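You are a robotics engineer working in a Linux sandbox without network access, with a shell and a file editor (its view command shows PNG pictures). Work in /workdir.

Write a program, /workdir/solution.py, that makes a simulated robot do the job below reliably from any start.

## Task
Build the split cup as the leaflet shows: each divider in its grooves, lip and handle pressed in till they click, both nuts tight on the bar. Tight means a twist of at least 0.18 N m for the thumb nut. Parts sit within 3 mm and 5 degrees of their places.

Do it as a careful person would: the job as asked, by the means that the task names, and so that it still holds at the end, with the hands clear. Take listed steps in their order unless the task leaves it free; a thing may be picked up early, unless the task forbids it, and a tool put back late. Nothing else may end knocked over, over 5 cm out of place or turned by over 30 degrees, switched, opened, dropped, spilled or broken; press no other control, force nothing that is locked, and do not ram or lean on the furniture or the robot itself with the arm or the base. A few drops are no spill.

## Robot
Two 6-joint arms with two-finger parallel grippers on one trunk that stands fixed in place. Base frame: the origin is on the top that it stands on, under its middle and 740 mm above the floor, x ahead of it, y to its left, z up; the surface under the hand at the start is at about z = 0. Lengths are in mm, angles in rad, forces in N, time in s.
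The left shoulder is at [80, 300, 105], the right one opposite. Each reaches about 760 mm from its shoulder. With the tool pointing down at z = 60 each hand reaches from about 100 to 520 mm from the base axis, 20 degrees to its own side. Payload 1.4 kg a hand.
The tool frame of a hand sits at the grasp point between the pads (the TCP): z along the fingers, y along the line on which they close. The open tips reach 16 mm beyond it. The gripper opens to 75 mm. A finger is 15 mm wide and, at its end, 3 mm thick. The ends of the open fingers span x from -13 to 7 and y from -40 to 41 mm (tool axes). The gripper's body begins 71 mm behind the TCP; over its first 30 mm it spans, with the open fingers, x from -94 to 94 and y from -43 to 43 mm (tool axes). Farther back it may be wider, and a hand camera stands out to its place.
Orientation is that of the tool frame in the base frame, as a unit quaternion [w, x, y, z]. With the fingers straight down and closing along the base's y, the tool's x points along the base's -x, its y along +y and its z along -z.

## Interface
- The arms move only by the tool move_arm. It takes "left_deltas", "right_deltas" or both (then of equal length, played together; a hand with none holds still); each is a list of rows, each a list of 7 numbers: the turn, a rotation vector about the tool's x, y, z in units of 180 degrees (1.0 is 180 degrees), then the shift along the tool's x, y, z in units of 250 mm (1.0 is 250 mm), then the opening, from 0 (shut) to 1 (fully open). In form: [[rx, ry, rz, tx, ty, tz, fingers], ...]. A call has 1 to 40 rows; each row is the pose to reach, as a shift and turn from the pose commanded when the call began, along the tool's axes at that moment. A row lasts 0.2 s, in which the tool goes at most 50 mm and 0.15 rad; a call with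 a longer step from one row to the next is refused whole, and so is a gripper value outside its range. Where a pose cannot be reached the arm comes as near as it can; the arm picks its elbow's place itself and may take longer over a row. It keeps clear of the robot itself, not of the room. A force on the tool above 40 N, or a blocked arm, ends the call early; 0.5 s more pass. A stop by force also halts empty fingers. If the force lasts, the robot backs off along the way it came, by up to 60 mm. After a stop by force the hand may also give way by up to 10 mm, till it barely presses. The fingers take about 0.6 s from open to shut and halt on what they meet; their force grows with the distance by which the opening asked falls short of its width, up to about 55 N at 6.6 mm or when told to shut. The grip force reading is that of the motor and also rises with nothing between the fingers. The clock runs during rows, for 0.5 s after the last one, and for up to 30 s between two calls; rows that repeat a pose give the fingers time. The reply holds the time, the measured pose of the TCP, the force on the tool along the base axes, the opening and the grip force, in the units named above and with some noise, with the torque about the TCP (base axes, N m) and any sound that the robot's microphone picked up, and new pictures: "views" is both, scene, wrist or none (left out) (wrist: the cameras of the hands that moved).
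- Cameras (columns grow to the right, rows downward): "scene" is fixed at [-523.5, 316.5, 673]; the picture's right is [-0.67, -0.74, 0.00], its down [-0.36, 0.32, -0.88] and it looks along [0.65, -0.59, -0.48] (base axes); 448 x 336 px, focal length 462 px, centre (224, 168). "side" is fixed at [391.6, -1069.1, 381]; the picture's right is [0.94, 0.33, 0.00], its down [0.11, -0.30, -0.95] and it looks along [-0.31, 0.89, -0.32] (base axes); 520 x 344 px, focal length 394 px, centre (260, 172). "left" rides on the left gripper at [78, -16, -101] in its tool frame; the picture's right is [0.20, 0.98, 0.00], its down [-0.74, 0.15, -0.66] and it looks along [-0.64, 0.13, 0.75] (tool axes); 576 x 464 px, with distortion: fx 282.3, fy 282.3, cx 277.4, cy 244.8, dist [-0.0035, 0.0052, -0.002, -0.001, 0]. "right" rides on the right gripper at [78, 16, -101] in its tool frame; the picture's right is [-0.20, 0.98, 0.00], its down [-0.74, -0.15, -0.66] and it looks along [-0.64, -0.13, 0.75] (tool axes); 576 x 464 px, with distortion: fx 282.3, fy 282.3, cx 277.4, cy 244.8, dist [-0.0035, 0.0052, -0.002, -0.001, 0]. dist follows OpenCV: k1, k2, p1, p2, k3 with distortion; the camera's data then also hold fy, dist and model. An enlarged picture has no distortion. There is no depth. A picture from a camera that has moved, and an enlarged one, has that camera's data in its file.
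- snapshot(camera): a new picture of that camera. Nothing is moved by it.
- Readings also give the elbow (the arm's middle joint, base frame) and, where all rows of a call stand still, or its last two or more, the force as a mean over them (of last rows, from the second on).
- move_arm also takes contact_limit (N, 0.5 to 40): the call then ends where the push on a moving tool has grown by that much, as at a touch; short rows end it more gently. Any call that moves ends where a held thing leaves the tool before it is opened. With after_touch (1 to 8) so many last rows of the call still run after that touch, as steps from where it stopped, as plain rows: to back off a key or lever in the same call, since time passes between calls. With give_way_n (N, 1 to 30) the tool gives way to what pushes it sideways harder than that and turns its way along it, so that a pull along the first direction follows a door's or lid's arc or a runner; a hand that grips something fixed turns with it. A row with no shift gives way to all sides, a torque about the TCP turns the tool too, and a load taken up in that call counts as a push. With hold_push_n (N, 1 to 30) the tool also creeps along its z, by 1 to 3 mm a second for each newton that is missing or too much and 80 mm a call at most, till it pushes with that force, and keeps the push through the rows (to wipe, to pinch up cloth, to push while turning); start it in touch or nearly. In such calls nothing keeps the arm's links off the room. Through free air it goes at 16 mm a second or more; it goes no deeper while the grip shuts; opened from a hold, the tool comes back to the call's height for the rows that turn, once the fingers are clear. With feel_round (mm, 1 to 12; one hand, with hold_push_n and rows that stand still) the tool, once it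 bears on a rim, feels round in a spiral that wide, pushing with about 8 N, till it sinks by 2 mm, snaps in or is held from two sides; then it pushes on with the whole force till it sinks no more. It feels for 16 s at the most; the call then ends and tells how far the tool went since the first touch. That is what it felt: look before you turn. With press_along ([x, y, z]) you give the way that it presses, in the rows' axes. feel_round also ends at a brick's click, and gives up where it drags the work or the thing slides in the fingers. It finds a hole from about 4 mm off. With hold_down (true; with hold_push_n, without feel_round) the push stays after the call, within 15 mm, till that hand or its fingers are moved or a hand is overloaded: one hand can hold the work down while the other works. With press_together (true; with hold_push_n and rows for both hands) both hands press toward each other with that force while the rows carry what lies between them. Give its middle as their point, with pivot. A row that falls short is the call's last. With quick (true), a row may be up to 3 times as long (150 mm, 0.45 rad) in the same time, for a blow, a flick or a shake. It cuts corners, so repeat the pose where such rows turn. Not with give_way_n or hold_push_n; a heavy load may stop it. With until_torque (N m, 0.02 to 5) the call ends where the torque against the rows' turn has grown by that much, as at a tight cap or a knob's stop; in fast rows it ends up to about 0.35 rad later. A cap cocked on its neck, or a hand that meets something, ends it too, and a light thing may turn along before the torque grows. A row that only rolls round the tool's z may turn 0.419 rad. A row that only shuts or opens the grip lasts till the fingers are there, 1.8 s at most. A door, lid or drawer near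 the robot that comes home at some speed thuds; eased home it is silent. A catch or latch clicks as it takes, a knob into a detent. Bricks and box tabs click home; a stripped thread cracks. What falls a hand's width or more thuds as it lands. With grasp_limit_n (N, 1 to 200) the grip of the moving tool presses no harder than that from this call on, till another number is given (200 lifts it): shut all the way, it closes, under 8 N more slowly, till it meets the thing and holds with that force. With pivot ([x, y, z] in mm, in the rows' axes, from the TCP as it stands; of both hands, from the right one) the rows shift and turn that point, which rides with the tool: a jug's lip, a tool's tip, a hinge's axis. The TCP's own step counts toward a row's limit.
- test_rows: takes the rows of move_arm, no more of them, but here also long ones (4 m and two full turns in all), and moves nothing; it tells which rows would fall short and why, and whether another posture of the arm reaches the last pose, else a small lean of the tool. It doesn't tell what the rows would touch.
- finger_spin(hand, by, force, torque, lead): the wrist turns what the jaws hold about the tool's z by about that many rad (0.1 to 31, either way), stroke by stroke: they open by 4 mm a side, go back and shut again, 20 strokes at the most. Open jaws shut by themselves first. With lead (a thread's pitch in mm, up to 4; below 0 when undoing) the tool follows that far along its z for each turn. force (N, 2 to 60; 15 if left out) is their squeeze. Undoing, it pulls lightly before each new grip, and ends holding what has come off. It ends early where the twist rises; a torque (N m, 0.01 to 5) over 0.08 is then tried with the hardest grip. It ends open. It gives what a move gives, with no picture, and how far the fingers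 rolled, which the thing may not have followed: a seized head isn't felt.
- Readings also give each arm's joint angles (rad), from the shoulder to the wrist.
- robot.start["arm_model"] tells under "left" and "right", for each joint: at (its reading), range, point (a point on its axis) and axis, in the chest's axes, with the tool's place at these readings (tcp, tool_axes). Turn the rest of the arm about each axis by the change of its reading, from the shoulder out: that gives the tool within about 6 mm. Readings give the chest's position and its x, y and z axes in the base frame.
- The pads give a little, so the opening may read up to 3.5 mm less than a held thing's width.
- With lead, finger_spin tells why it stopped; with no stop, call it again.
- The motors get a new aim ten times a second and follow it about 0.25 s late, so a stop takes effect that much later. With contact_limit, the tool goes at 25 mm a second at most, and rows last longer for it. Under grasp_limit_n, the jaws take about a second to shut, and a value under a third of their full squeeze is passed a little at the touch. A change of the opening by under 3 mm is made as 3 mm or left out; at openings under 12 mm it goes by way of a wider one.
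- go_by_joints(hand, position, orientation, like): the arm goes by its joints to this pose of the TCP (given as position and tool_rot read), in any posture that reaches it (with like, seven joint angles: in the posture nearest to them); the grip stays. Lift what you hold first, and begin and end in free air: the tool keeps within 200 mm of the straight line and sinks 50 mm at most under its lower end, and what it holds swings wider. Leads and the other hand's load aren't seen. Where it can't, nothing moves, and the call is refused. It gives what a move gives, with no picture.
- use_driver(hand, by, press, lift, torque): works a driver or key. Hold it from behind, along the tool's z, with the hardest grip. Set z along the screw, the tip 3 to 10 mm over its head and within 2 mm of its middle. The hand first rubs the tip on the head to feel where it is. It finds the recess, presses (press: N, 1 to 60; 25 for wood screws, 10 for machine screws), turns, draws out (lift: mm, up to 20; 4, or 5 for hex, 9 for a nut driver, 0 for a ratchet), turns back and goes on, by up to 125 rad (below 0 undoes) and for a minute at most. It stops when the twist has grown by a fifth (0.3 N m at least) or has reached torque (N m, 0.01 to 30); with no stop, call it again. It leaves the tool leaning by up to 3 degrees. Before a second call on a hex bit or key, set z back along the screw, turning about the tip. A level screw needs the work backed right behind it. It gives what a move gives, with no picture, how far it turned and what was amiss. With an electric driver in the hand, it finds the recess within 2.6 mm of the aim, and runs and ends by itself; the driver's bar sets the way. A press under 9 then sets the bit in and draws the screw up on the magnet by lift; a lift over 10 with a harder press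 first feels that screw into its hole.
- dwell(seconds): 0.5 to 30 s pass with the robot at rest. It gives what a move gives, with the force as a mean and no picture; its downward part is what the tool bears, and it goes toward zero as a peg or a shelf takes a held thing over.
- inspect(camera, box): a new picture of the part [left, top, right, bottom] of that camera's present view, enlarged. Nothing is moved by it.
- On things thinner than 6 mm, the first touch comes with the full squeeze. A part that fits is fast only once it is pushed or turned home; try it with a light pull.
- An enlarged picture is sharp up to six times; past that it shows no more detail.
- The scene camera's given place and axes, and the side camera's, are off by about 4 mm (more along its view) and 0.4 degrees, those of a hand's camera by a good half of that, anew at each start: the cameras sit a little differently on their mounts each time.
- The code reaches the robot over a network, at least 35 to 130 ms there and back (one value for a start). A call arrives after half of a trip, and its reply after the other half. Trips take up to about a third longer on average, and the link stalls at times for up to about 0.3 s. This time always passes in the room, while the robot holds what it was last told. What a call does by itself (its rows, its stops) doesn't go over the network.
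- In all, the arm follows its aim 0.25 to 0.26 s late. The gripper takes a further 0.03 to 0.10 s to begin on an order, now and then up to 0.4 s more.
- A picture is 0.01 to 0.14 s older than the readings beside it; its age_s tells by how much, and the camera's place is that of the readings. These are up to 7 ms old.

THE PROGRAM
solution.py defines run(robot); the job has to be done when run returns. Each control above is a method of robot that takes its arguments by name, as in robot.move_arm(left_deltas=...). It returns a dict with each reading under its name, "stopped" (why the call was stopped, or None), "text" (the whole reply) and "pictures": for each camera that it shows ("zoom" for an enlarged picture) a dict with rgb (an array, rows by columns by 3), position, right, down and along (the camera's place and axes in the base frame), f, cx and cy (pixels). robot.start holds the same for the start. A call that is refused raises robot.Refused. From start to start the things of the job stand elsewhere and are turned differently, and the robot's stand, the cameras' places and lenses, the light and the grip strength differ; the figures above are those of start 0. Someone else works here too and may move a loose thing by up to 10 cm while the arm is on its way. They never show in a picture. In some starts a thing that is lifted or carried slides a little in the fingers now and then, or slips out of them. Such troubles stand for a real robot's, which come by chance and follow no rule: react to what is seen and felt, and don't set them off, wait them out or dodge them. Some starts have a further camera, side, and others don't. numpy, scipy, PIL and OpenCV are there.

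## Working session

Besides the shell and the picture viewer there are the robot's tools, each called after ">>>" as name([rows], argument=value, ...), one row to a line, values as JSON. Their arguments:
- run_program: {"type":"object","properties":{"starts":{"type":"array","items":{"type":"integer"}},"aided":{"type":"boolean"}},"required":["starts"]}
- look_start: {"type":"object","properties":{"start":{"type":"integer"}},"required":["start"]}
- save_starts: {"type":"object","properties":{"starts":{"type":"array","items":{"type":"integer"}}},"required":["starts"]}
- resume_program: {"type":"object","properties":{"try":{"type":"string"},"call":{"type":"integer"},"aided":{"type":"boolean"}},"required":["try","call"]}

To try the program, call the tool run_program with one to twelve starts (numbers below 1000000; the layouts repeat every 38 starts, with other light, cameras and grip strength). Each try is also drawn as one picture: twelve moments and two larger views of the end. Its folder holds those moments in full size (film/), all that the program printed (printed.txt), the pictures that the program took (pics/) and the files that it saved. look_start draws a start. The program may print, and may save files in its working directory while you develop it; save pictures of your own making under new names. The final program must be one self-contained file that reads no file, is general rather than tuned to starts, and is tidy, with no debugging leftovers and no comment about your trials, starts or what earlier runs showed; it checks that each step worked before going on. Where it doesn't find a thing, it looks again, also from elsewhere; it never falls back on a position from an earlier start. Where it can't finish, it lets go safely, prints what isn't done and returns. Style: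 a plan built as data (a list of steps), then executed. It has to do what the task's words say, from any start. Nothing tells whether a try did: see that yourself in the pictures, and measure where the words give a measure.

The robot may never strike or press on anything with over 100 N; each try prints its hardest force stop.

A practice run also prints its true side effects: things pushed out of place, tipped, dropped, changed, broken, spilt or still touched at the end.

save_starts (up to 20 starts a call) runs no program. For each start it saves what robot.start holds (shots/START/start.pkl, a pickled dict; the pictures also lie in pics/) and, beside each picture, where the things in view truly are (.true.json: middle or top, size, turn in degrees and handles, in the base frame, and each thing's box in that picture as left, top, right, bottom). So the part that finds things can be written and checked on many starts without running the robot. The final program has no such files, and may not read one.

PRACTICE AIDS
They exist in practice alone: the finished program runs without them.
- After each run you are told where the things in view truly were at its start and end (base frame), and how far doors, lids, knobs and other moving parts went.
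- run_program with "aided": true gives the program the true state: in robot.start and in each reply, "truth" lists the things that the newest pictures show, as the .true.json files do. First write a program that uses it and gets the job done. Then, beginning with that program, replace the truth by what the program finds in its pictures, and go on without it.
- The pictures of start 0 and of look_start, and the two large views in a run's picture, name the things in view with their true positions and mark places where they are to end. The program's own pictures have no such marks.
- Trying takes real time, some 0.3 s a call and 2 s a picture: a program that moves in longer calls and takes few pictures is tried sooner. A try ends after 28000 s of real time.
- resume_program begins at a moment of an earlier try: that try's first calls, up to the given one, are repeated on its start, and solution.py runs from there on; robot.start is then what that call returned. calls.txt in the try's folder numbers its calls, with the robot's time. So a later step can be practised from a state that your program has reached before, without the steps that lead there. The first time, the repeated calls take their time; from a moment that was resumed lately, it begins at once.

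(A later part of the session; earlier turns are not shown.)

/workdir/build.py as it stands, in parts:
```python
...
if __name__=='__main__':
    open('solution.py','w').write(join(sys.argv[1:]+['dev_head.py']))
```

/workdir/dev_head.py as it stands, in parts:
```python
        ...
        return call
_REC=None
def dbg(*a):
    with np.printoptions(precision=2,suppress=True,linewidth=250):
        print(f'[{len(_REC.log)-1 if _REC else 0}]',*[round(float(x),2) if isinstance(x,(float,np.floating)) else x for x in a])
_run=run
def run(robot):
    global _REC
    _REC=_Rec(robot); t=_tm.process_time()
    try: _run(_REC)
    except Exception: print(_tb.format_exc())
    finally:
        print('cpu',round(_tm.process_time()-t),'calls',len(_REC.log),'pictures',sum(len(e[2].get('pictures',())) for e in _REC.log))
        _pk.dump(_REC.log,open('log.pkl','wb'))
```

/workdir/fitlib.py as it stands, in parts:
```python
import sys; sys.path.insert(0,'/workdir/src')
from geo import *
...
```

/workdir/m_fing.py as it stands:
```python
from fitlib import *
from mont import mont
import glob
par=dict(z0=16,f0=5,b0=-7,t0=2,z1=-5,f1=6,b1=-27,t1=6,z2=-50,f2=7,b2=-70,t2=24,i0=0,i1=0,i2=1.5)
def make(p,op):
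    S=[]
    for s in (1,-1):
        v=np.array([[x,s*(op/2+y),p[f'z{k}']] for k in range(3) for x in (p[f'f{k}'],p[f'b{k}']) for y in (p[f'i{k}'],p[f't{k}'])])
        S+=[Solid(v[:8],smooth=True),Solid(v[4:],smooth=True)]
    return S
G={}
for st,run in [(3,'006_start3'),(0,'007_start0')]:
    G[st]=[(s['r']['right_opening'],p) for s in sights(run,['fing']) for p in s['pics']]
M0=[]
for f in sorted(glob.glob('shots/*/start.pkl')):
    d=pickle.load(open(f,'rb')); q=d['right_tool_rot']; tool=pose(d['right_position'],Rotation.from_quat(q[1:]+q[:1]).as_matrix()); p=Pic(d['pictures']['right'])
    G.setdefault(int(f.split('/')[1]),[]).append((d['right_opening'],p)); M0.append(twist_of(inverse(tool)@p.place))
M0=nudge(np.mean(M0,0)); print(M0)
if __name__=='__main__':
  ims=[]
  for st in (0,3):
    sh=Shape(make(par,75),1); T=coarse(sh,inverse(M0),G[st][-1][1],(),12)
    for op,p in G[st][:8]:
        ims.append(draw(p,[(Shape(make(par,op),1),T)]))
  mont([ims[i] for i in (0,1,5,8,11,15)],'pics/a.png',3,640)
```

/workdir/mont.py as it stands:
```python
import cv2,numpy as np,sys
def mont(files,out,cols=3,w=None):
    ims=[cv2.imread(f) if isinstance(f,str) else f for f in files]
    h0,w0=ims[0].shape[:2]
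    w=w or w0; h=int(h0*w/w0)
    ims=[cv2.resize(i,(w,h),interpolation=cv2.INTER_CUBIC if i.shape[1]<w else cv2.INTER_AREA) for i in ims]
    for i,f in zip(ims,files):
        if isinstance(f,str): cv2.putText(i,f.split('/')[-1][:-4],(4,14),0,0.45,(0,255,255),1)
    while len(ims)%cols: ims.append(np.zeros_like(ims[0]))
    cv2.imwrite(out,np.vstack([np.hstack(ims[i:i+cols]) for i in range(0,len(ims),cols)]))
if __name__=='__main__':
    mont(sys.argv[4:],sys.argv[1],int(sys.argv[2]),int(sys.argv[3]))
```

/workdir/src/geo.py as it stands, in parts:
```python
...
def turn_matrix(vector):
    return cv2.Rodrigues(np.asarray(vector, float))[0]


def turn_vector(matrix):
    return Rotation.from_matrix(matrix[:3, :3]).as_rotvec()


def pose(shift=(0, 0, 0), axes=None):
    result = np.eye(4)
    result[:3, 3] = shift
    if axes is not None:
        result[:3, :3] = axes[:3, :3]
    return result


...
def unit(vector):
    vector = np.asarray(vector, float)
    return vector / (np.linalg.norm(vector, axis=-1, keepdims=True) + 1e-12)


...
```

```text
truly, at the start (base frame, mm): narrow divider middle [254.0, -425.0, 47.0], turned -90.0 degrees; medium divider middle [374.0, -425.0, 47.0], turned -90.0 degrees; wide divider middle [336.0, -425.0, 47.0], turned -90.0 degrees; medium divider middle [216.0, -425.0, 47.0], turned -90.0 degrees; narrow divider middle [294.0, -425.0, 47.0], turned -90.0 degrees; clamp bar middle [232.0, -66.0, 6.0], turned -100.0 degrees; thumb nut middle [178.0, -570.0, 8.0], turned -122.0 degrees; thumb nut middle [342.0, -561.0, 8.0], turned -125.0 degrees; cup handle middle [231.0, 50.0, 42.0], turned -90.0 degrees; pouring lip middle [301.0, 48.0, 39.0], turned -90.0 degrees; scraper middle [282.0, -630.0, 61.0], turned -90.0 degrees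; beaker middle [253.0, -730.0, 45.0], turned -90.0 degrees; scraper middle [338.0, -630.0, 61.0], turned -90.0 degrees; paddle middle [363.0, -730.0, 83.0], turned -90.0 degrees; flat stick middle [235.0, 505.0, 109.0], turned 180.0 degrees; drip glass middle [218.0, 505.0, 50.0], turned -90.0 degrees
truly, at the end (base frame, mm): narrow divider middle [254.0, -425.0, 47.0], turned -90.0 degrees; medium divider middle [374.0, -425.0, 47.0], turned -90.0 degrees; wide divider middle [336.0, -425.0, 47.0], turned -90.0 degrees; medium divider middle [216.0, -425.0, 47.0], turned -90.0 degrees; narrow divider middle [294.0, -425.0, 47.0], turned -90.0 degrees; clamp bar middle [232.0, -66.0, 6.0], turned -100.0 degrees; thumb nut middle [178.0, -570.0, 8.0], turned -122.0 degrees; thumb nut middle [342.0, -561.0, 8.0], turned -125.0 degrees; cup handle middle [231.0, 50.0, 42.0], turned -90.0 degrees; pouring lip middle [301.0, 48.0, 39.0], turned -90.0 degrees; split cup middle [295.0, -196.0, 59.0], turned -90.0 degrees; flat stick middle [235.0, 505.0, 109.0], turned 180.0 degrees; leaflet middle [562.0, -141.0, 133.0], turned -100.0 degrees; drip glass middle [218.0, 505.0, 50.0], turned -90.0 degrees; spout cap middle [153.0, 435.0, 11.0], turned -90.0 degrees; spout middle [78.0, 450.0, 26.0], turned -90.0 degrees
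3.1 ] [-0.6, 0.0, -0.4]
[45] 1 2 [-1.9  1.  -0.6] [-3.7  -6.84 10.31 -1.    0.16 -6.  ] [-0.5, -1.3, -1.0]
[46] 1 3 [-1.5  2.7 -1.2] [-0.59 -4.73  7.13 -0.93  0.16 -2.89] [-1.2, -1.2, -1.2]
[47] 1 4 [-1.3  3.  -0.9] [-4.47 -5.64  7.97 -0.86  0.16 -4.77] [-2.2, -1.3, -0.9]
[48] 1 4 [-1.3  3.  -0.9] [-4.47 -5.64  7.97 -0.86  0.16 -6.77] [-1.2, -0.9, -1.3]
[49] 1 3 [-1.   2.6 -0.9] [-2.59 -4.73  7.13 -2.93  0.16 -2.89] [2.8, 0.3, 1.0]
[50] 1 2 [-0.8  1.7 -0.6] [-1.7  -3.84  5.31 -1.    0.16  0.  ] [-3.4, 0.4, -3.1]
[51] 1 1 [-0.6  1.6 -0.6] [ 2.2  -2.97  4.51 -1.07  0.16  3.9 ] [0.3, 0.0, 0.3]
[52] 1 0 [-0.6  1.2 -0.6] [ 4.1  -2.1   3.71 -1.14  0.16  5.8 ] [-1.1, 0.1, 0.4]
[53] 1 -1 [-0.5  0.3 -0.5] [ 4.01 -1.26  2.94 -1.21  0.16  5.71] [0.4, 2.2, 0.8]
[54] 1 -2 [-0.4 -1.3 -0.6] [ 2.93 -1.42  3.17 -1.27  0.16  4.63] [1.5, 0.6, 0.7]
[55] 1 -3 [ 0.  -2.6 -0.9] [-0.14 -0.6   2.42 -1.34  0.16  1.56] [1.7, 0.4, 0.8]
[56] 1 -4 [ 0.  -3.5 -0.7] [ 1.79  0.2   1.68 -1.41  0.16  3.49] [1.7, 1.0, 0.5]
[57] 1 -4 [ 0.  -3.4 -0.7] [ 1.79  1.2   1.68 -1.41  0.16  3.49] [1.7, 0.8, 0.6]
[58] 1 0 [-0.5 -0.8 -0.9] [-2.9  -2.1   4.71 -1.14  0.16 -5.2 ] [0.0, -2.7, -1.7]
[59] 2 0 [-0.4 -0.9 -1. ] [-2.9  -2.1   4.71 -3.14  0.16 -5.2 ] [1.6, -0.6, -0.6]
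[60] 2 1 [-0.4 -0.9 -1. ] [-2.9  -2.67  9.24 -7.1   0.16 -5.2 ] [-0.2, -0.2, -0.5]
[61] 2 2 [-0.5 -1.3 -0.5] [-4.9  -3.25 12.79 -8.07  0.16 -5.2 ] [-0.7, -0.8, -1.4]
[62] 2 3 [-0.6 -1.   1. ] [-2.9  -3.85 11.36 -8.03  0.16 -5.2 ] [-0.9, -1.3, -1.7]
[63] 2 4 [-0.3 -1.6  2.6] [-6.9  -4.46  8.94 -5.    0.16 -5.2 ] [-4.0, -0.9, -4.5]
[64] 2 4 [-0.4 -1.   2.5] [-2.9  -4.46 10.94 -7.    0.16 -5.2 ] [0.4, -0.4, -1.0]
[65] 2 3 [-0.5 -0.7  2.4] [-2.9  -3.85  6.36 -5.03  0.16 -5.2 ] [0.4, -1.1, 0.1]
[66] 2 2 [-0.5 -0.5  1.8] [-2.9  -3.25  3.79 -2.07  0.16 -5.2 ] [0.7, -1.3, 1.3]
[67] 2 1 [ 0.  -1.8  1.2] [-6.9  -2.67  1.24 -0.1   0.16 -5.2 ] [1.6, 1.2, 2.0]
[68] 2 0 [-0.7 -0.6 -0.4] [-2.9  -3.1   4.71 -0.14  0.16 -5.2 ] [2.8, 0.0, 1.4]
[69] 2 -1 [-1.  -0.8 -1.8] [-2.9  -2.55  6.2   0.83  0.16 -3.2 ] [2.3, 0.9, 1.4]
[70] 2 -2 [-0.9 -1.3 -3.2] [-4.9  -2.02  6.7  -0.21  0.16 -5.2 ] [2.1, -0.5, 1.7]
[71] 2 -3 [-1.3 -0.8 -3.6] [-2.9  -1.5   4.22  1.75  0.16 -3.2 ] [1.3, 0.7, 1.1]
[72] 2 -4 [-0.9 -1.  -4.9] [-2.9  -0.99  6.76  0.71  0.16 -3.2 ] [2.1, 0.1, 0.4]
[73] 2 -4 [-0.9 -1.  -4.9] [-2.9  -0.99  4.76  0.71  0.16 -3.2 ] [1.5, 0.4, 1.7]
[74] 2 0 [-1.  -0.5 -1.9] [-2.9  -3.1  11.71 -7.14  0.16 -3.2 ] [-1.9, -1.5, -4.6]
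cpu 0 calls 75 pictures 17

start 30: the program ran to its end; ended at 62 s after 74 calls; force stops 0; side effects: none; picture: runs/008_start30/film.png
truly, at the start (base frame, mm): narrow divider middle [254.0, -425.0, 47.0], turned -90.0 degrees; medium divider middle [374.0, -425.0, 47.0], turned -90.0 degrees; wide divider middle [336.0, -425.0, 47.0], turned -90.0 degrees; medium divider middle [216.0, -425.0, 47.0], turned -90.0 degrees; narrow divider middle [294.0, -425.0, 47.0], turned -90.0 degrees; clamp bar middle [374.0, -23.0, 6.0], turned -76.0 degrees; thumb nut middle [119.0, -482.0, 8.0], turned -58.0 degrees; thumb nut middle [220.0, -528.0, 8.0], turned -62.0 degrees; cup handle middle [231.0, 50.0, 42.0], turned -90.0 degrees; pouring lip middle [301.0, 48.0, 39.0], turned -90.0 degrees; scraper middle [278.0, -630.0, 61.0], turned -90.0 degrees; scraper middle [338.0, -630.0, 61.0], turned -90.0 degrees; beaker middle [253.0, -730.0, 45.0], turned -90.0 degrees; paddle middle [363.0, -730.0, 83.0], turned -90.0 degrees; mixer stand middle [278.0, -910.0, 77.0], turned -90.0 degrees; spout middle [78.0, 450.0, 26.0], turned -90.0 degrees
truly, at the end (base frame, mm): narrow divider middle [254.0, -425.0, 47.0], turned -90.0 degrees; medium divider middle [374.0, -425.0, 47.0], turned -90.0 degrees; wide divider middle [336.0, -425.0, 47.0], turned -90.0 degrees; medium divider middle [216.0, -425.0, 47.0], turned -90.0 degrees; narrow divider middle [294.0, -425.0, 47.0], turned -90.0 degrees; clamp bar middle [374.0, -23.0, 6.0], turned -76.0 degrees; thumb nut middle [119.0, -482.0, 8.0], turned -58.0 degrees; thumb nut middle [220.0, -528.0, 8.0], turned -62.0 degrees; cup handle middle [231.0, 50.0, 42.0], turned -90.0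 degrees; pouring lip middle [301.0, 48.0, 39.0], turned -90.0 degrees; split cup middle [295.0, -196.0, 59.0], turned -90.0 degrees; leaflet middle [601.0, -141.0, 133.0], turned -89.0 degrees; spout middle [78.0, 450.0, 26.0], turned -90.0 degrees; leaflet middle [447.0, 690.0, 133.0], turned -90.0 degrees; paint tub middle [168.0, 640.0, 46.0], turned -90.0 degrees; scraper middle [278.0, -630.0, 61.0], turned -90.0 degrees
97  0.09  2.6 ] [-0.1, -0.6, 0.3]
[45] 1 2 [-0.6  2.3  0.7] [ 2.   -2.05 -0.48  4.04  0.09  1.7 ] [-0.1, -0.8, -0.1]
[46] 1 3 [-0.6  2.2  0.7] [-1.89 -2.94  0.34  4.11  0.09 -2.19] [0.1, -0.1, -0.4]
[47] 1 4 [-1.3  3.3  0.7] [-0.77 -3.85  0.17  6.18  0.09 -2.07] [-5.4, -2.5, -4.4]
[48] 1 4 [-0.9  3.3  0.7] [-0.77 -3.85  0.17  4.18  0.09 -4.07] [-0.4, -1.3, -1.4]
[49] 1 3 [-0.6  2.9  0.1] [ 0.11  1.06 -0.66  2.11  0.09 -0.19] [-1.5, -1.1, -0.4]
[50] 1 2 [-0.8  2.8  0.2] [ 4.    1.95 -1.48  4.04  0.09  3.7 ] [-0.2, 0.0, 0.2]
[51] 1 1 [-0.4  1.5 -0.1] [ 2.9   2.82 -2.29  3.97  0.09  2.6 ] [0.4, 1.6, 0.1]
[52] 1 0 [-0.1  0.5 -0.1] [ 2.8   3.69 -3.08  3.9   0.09  2.5 ] [-0.2, 1.0, 0.0]
[53] 1 -1 [-0.1  0.6 -0.1] [ 6.71  4.53 -3.86  3.84  0.09  6.41] [1.4, 0.7, 0.5]
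[54] 1 -2 [ 0.2 -0.7 -0.1] [ 5.63  5.36 -4.62  3.77  0.09  7.33] [1.2, 0.8, 0.1]
[55] 1 -3 [-0.1 -1.5  0.1] [ 7.55  4.18 -4.37  3.7   0.09  7.25] [-2.0, 0.0, -0.7]
[56] 1 -4 [-0.3 -2.9 -0.3] [ 6.48  2.99 -1.11  3.63  2.09  6.19] [1.6, 0.2, 1.4]
[57] 1 -4 [-0.3 -2.9 -0.3] [ 6.48  2.99 -1.11  3.63  2.09  6.19] [0.5, 1.5, 1.2]
[58] 1 0 [-0.8 -0.1 -0.5] [ 0.8  -0.31  1.92  3.9   0.09 -0.5 ] [0.6, -0.7, 0.2]
[59] 2 0 [-0.9 -0.2 -0.5] [ 0.8  -0.31  1.92  3.9   0.09 -0.5 ] [0.2, -0.3, -0.2]
[60] 2 1 [-1.4  0.   0.5] [ 0.8  -0.88  2.45  2.94  0.09  1.5 ] [-0.5, -0.9, -3.3]
[61] 2 2 [-0.7  0.1  0.1] [ 0.8  -1.46  6.99 -2.03  0.09 -0.5 ] [-0.7, -0.8, -0.8]
[62] 2 3 [-0.2 -0.7  1.8] [-0.2  -2.06  6.56 -4.99  0.09 -0.5 ] [-0.5, -0.4, -2.9]
[63] 2 4 [1.2 0.1 3.4] [-0.2  -2.67  4.14 -8.96  0.09  1.5 ] [2.9, 1.1, 2.3]
[64] 2 4 [0.7 0.6 3.3] [ 2.8  -0.67  4.14 -6.96  0.09  2.5 ] [-0.6, 0.3, -0.5]
[65] 2 3 [ 0.9 -0.1  3.3] [-0.2  -0.06 -0.44 -2.99  0.09 -0.5 ] [-0.8, -0.2, -0.6]
[66] 2 2 [0.7 0.7 2.5] [ 2.8   0.54 -1.01 -2.03  0.09  1.5 ] [0.3, -0.5, 1.9]
[67] 2 1 [ 0.4 -0.2  2.6] [-0.2  -0.88 -5.55  4.94  0.09 -0.5 ] [1.4, 0.6, 0.7]
[68] 2 0 [-0.5  0.2  1.1] [ 2.8  -0.31 -5.08  5.9   0.09  1.5 ] [2.0, -0.7, 1.8]
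[69] 2 -1 [-1.2 -0.1  0.2] [ 0.8   0.24 -6.59  9.87  0.09  1.5 ] [0.7, 0.8, 1.4]
[70] 2 -2 [-1.5  0.4 -2.2] [ 2.8   0.77 -0.09  6.83  0.09  1.5 ] [-1.7, -2.7, 0.0]
[71] 2 -3 [-1.8  0.1 -3.3] [2.8  1.29 0.43 6.79 0.09 1.5 ] [1.8, 0.2, 1.3]
[72] 2 -4 [-1.8  0.1 -3.3] [ 2.8   1.8  -4.04 10.75  0.09  1.5 ] [0.7, -0.2, 1.0]
[73] 2 -4 [-1.8  0.1 -3.3] [ 2.8   1.8  -4.04 10.75  0.09  1.5 ] [1.2, -0.5, 0.6]
[74] 2 0 [-1.1  0.3 -1.8] [ 2.8  -0.31  6.92 -1.1   0.09  1.5 ] [-1.1, -1.4, -3.1]
cpu 0 calls 75 pictures 17
```

```bash
cd /workdir && python - <<'EOF'
t=open('dev_head.py').read()
t=t.replace("for x in a])","for x in a],file=_OUT,flush=True)").replace("_REC=None\n","_REC=None; _OUT=None\n").replace("global _REC\n","global _REC,_OUT\n    _OUT=open('debug.txt','w')\n")
open('dev_head.py','w').write(t)
EOF
cat > src/shapes.py <<'EOF'
from geo import *

# ---------------------------------------------------------------- shapes, as their edges


def box(x0, x1, y0, y1, z0, z1):
    return np.array([[x, y, z] for x in (x0, x1) for y in (y0, y1) for z in (z0, z1)], float)


def rounded_box(x0, x1, y0, y1, z0, z1, radius):
    core = box(x0 + radius, x1 - radius, y0 + radius, y1 - radius, z0 + radius, z1 - radius)
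    outward = np.sign(core - core.mean(0)) * radius
    return np.vstack([core + outward * np.roll([1, 0.36, 0.36], k) for k in range(3)])


def prism(outline, x0, x1):
    return np.array([[x, y, z] for x in (x0, x1) for y, z in outline], float)


def ring(radius, z, x=0.0, y=0.0, corners=24, lobe=0.0):
    angle = np.linspace(0, 2 * np.pi, corners + 1)
    radius = radius * (1 + lobe * np.cos(12 * angle))
    return np.c_[x + radius * np.cos(angle), y + radius * np.sin(angle), np.full(corners + 1, z)]


def rectangle(x0, x1, y0, y1, z):
    return np.array([[x0, y0, z], [x1, y0, z], [x1, y1, z], [x0, y1, z], [x0, y0, z]], float)


class Shape:
    """Points along the edges of a rigid thing, and the convex solids that may hide them.

    Sharp solids show their creases and outline, smooth ones their outline only, and blocks
    just hide. Wires are lines that show wherever nothing is in front of them.
    """

    def __init__(self, sharp=(), smooth=(), blocks=(), wires=(), spacing=2.0):
        solids = [*sharp, *smooth, *blocks]
        self.corners = np.vstack([*solids, *wires])
        self.volumes = []
        edges = [(a, b, np.zeros(3), np.zeros(3), True) for wire in wires for a, b in zip(wire, wire[1:])]
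        for index, corners in enumerate(solids):
            hull = ConvexHull(corners)
            distinct = np.unique(hull.equations.round(4), axis=0, return_index=True)[1]
            middle = corners.mean(0)
            self.volumes.append((hull.equations[distinct], middle, np.linalg.norm(corners - middle, axis=1).max()))
            if index < len(sharp) + len(smooth):
                edges += self.hull_edges(hull, index < len(sharp))
        samples = []
        for a, b, left, right, crease in edges:
            count = round(np.linalg.norm(b - a) / spacing + 0.2)
            samples += [[*(a + (b - a) * (k + 0.5) / count), *unit(b - a), *left, *right, crease] for k in range(count)]
        samples = np.array(samples).reshape(-1, 13)
        self.points, self.directions, self.left, self.right = np.split(samples[:, :12], 4, axis=1)
        self.crease = samples[:, 12] > 0
        self.middle = (self.points if len(samples) else self.corners).mean(0)

    @staticmethod
    def hull_edges(hull, sharp):
        normals, edges = hull.equations[:, :3], []
        for face, (triangle, neighbours) in enumerate(zip(hull.simplices, hull.neighbors)):
            for corner, other in enumerate(neighbours):
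                bend = normals[face] @ normals[other]
                if other > face and bend < 0.9999:
                    a, b = hull.points[np.delete(triangle, corner)]
                    edges.append((a, b, normals[face], normals[other], sharp and bend < 0.8))
        return edges

    def hides(self, eye, points, margin=-0.03):
        """Which points have one of the solids, grown by the margin, between them and the eye."""
        hidden, rays = np.zeros(len(points), bool), points - eye
        directions = unit(rays)
        for planes, middle, radius in self.volumes:
            offset = middle - eye
            passing = offset @ offset - (directions @ offset) ** 2 < (radius + 2 * max(margin, 0)) ** 2
            near = np.flatnonzero(passing & ~hidden)
            if len(near):
                slope = rays[near] @ planes[:, :3].T
                slope[np.abs(slope) < 1e-9] = 1e-9
                crossing = (margin - planes[:, :3] @ eye - planes[:, 3]) / slope
                enters = np.where(slope < 0, crossing, 0).max(1).clip(0)
                hidden[near] = enters < np.where(slope > 0, crossing, 1).min(1).clip(None, 1)
        return hidden

    def distance(self, points):
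        """About how far points lie outside the solids; below zero inside."""
        return np.min([(points @ planes[:, :3].T + planes[:, 3]).max(1) for planes, _, _ in self.volumes], axis=0)

    def seen_from(self, eye):
        toward = eye - self.points
        left, right = (toward * self.left).sum(1), (toward * self.right).sum(1)
        showing = np.flatnonzero((left * right < 0) | ((left >= 0) & self.crease))
        return showing[~self.hides(eye, self.points[showing])]
EOF
cat > src/models.py <<'EOF'
from shapes import *

# ---------------------------------------------------------------- the hand and the things of the job

TIP = 16.5
CAMERA_MOUNT = pose((76.47, 15.91, -99.84), turn_matrix(MOUNTVEC))

RIM, FLOOR, GROOVE_PITCH = 76.3, 9.0, 19.0
STUD_X, STUD_TOP, POST_TOP = 69.2, 112.6, 92.3
DIVIDER_SHOULDER, DIVIDER_TOP = 66.0, 82.0
BOARD_TOP, RAIL_TOP = 6.0, 30.0
RACK_SLOTS = (-80, -40, 0, 40, 80)
BAR_HEIGHT, NUT_HEIGHT = 12.0, 15.0


def on_both_fingers(points, opening):
    return [(np.array(points, float) + [0, opening / 2, 0]) * [1, side, 1] for side in (1, -1)]


def finger_outline(opening):
    """The fingers' outline as the hand's camera sees it."""
    outer = [(3.5, 18, -35.8), (3.26, 7.54, -10.5), (2.95, 2.84, 16.2), (3.2, 1.6, 16.5), (2.68, 0, 16.5)]
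    inner = [(-8.3, 0, 16.55), (-25.4, 0, -4.8), (-55.7, 2.7, -35.8)] if opening > 45 else []
    return Shape(wires=on_both_fingers(outer + inner, opening), spacing=1.0)


@lru_cache(maxsize=None)
def hand_shape(opening):
    levels = [(TIP, 3, -8.5, 3), (-10.5, 3.5, -31, 7.6), (-71, 5, -92, 33)]
    corners = [(x, y, z) for z, front, back, thick in levels for x in (front, back) for y in (0, thick)]
    return Shape(blocks=[*on_both_fingers(corners[:8], opening), *on_both_fingers(corners[4:], opening),
                         box(-94, 12, -62, 62, -110, -64)])


def cup_shape():
    angles = np.linspace(0, 2 * np.pi, 25)
    wall = [np.array([(r * np.cos(a), r * np.sin(a), z) for z in (BOARD_TOP, RIM)
                      for r, a in ((56.4, a0), (56.4, a1), (58.75, a0), (58.75, (a0 + a1) / 2), (58.75, a1))])
            for a0, a1 in zip(angles - 0.005, angles[1:] + 0.005)]
    sharp = [box(-95, 95, -70, 70, 0, BOARD_TOP), box(-8.4, 8.4, 58, 76, 42.3, 72.1),
             box(-15.5, 15.5, -68.4, -56.6, 46.4, 71.2)]
    smooth, wires = [], [ring(58.8, RIM, corners=96), ring(55.9, RIM, corners=96)]
    blocks = [*wall, np.vstack([ring(57, BOARD_TOP), ring(57, FLOOR)])]
    for side in (1, -1):
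        sharp.append(box(side * 58, side * 78.7, -8.8, 8.8, BOARD_TOP, POST_TOP))
        smooth.append(np.vstack([ring(r, z, side * STUD_X, corners=16)
                                 for r, z in ((4, POST_TOP - 1), (4, STUD_TOP - 1), (3, STUD_TOP))]))
        blocks.append(box(side * 66, side * 88, -20, 20, BOARD_TOP, 22))
        for groove in range(-2, 3):
            end = (49.3, 45.5, 33.2)[abs(groove)]
            for x in groove * GROOVE_PITCH + np.array([-4.55, -3.2, 3.2, 4.55]):
                wires.append(np.array([(x, side * end, RIM), (x, side * np.sqrt(55.9 ** 2 - x * x), RIM)]))
    return Shape(sharp, smooth, blocks, wires)


def rack_shape():
    rails = [box(x + side * 1.4, x + side * 7.8, -25, 25, BOARD_TOP, RAIL_TOP) for x in RACK_SLOTS for side in (1, -1)]
    return Shape([box(-94, 94, -39, 39, 0, BOARD_TOP), *rails])


def stand_shape():
    return Shape([box(-65, 65, -45, 45, 0, BOARD_TOP), box(-46.6, -23.4, -33.7, -10.5, BOARD_TOP, 60.3),
                  box(16.5, 53.5, 0, 16, BOARD_TOP, 43)])


def divider_shape(half_width):
    tab = [(15, DIVIDER_SHOULDER - 1), (15, DIVIDER_TOP - 3), (12, DIVIDER_TOP)]
    return Shape([box(-1.25, 1.25, -half_width, half_width, 0, DIVIDER_SHOULDER),
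                  prism(tab + [(-y, z) for y, z in tab], -1.25, 1.25)], spacing=1.5)


def bar_shape():
    holes = [ring(4.85, BAR_HEIGHT, y=side * STUD_X) for side in (1, -1)]
    return Shape([box(-11, 11, -83, 83, 0, BAR_HEIGHT)], wires=holes, spacing=1.5)


def nut_shape():
    return Shape(blocks=[np.vstack([ring(13.9, 0), ring(13.9, NUT_HEIGHT - 0.8)])], spacing=1.0,
                 wires=[ring(14.5, NUT_HEIGHT - 0.8, corners=96, lobe=0.034), ring(4.3, NUT_HEIGHT),
                        ring(14.5, 0.8, corners=96, lobe=0.034)])


CUP, RACK, STAND = cup_shape(), rack_shape(), stand_shape()
EOF
python - <<'EOF'
import sys; sys.path.insert(0,'/workdir')
from m_fing import M0
from fitlib import *
v=turn_vector(M0); print(v)
t=open('/workdir/src/models.py').read().replace('MOUNTVEC','(%.4f, %.4f, %.4f)'%tuple(v)); open('/workdir/src/models.py','w').write(t)
t=open('/workdir/src/geo.py').read(); open('/workdir/src/geo.py','w').write('from dataclasses import dataclass, field\nfrom functools import lru_cache\n\n'+t)
EOF
python mont.py pics/a.png 6 330 $(for s in 0 21 6; do ls runs/008_start$s/pics/*_right.png | tail -11; ls runs/008_start$s/pics/*zoom.png | head -1; done)
```

```text
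[[ -0.2   -0.74  -0.64  76.47]
 [  0.98  -0.15  -0.13  15.91]
 [  0.    -0.66   0.75 -99.84]
 [  0.     0.     0.     1.  ]]
[-0.51 -0.63  1.69]
```

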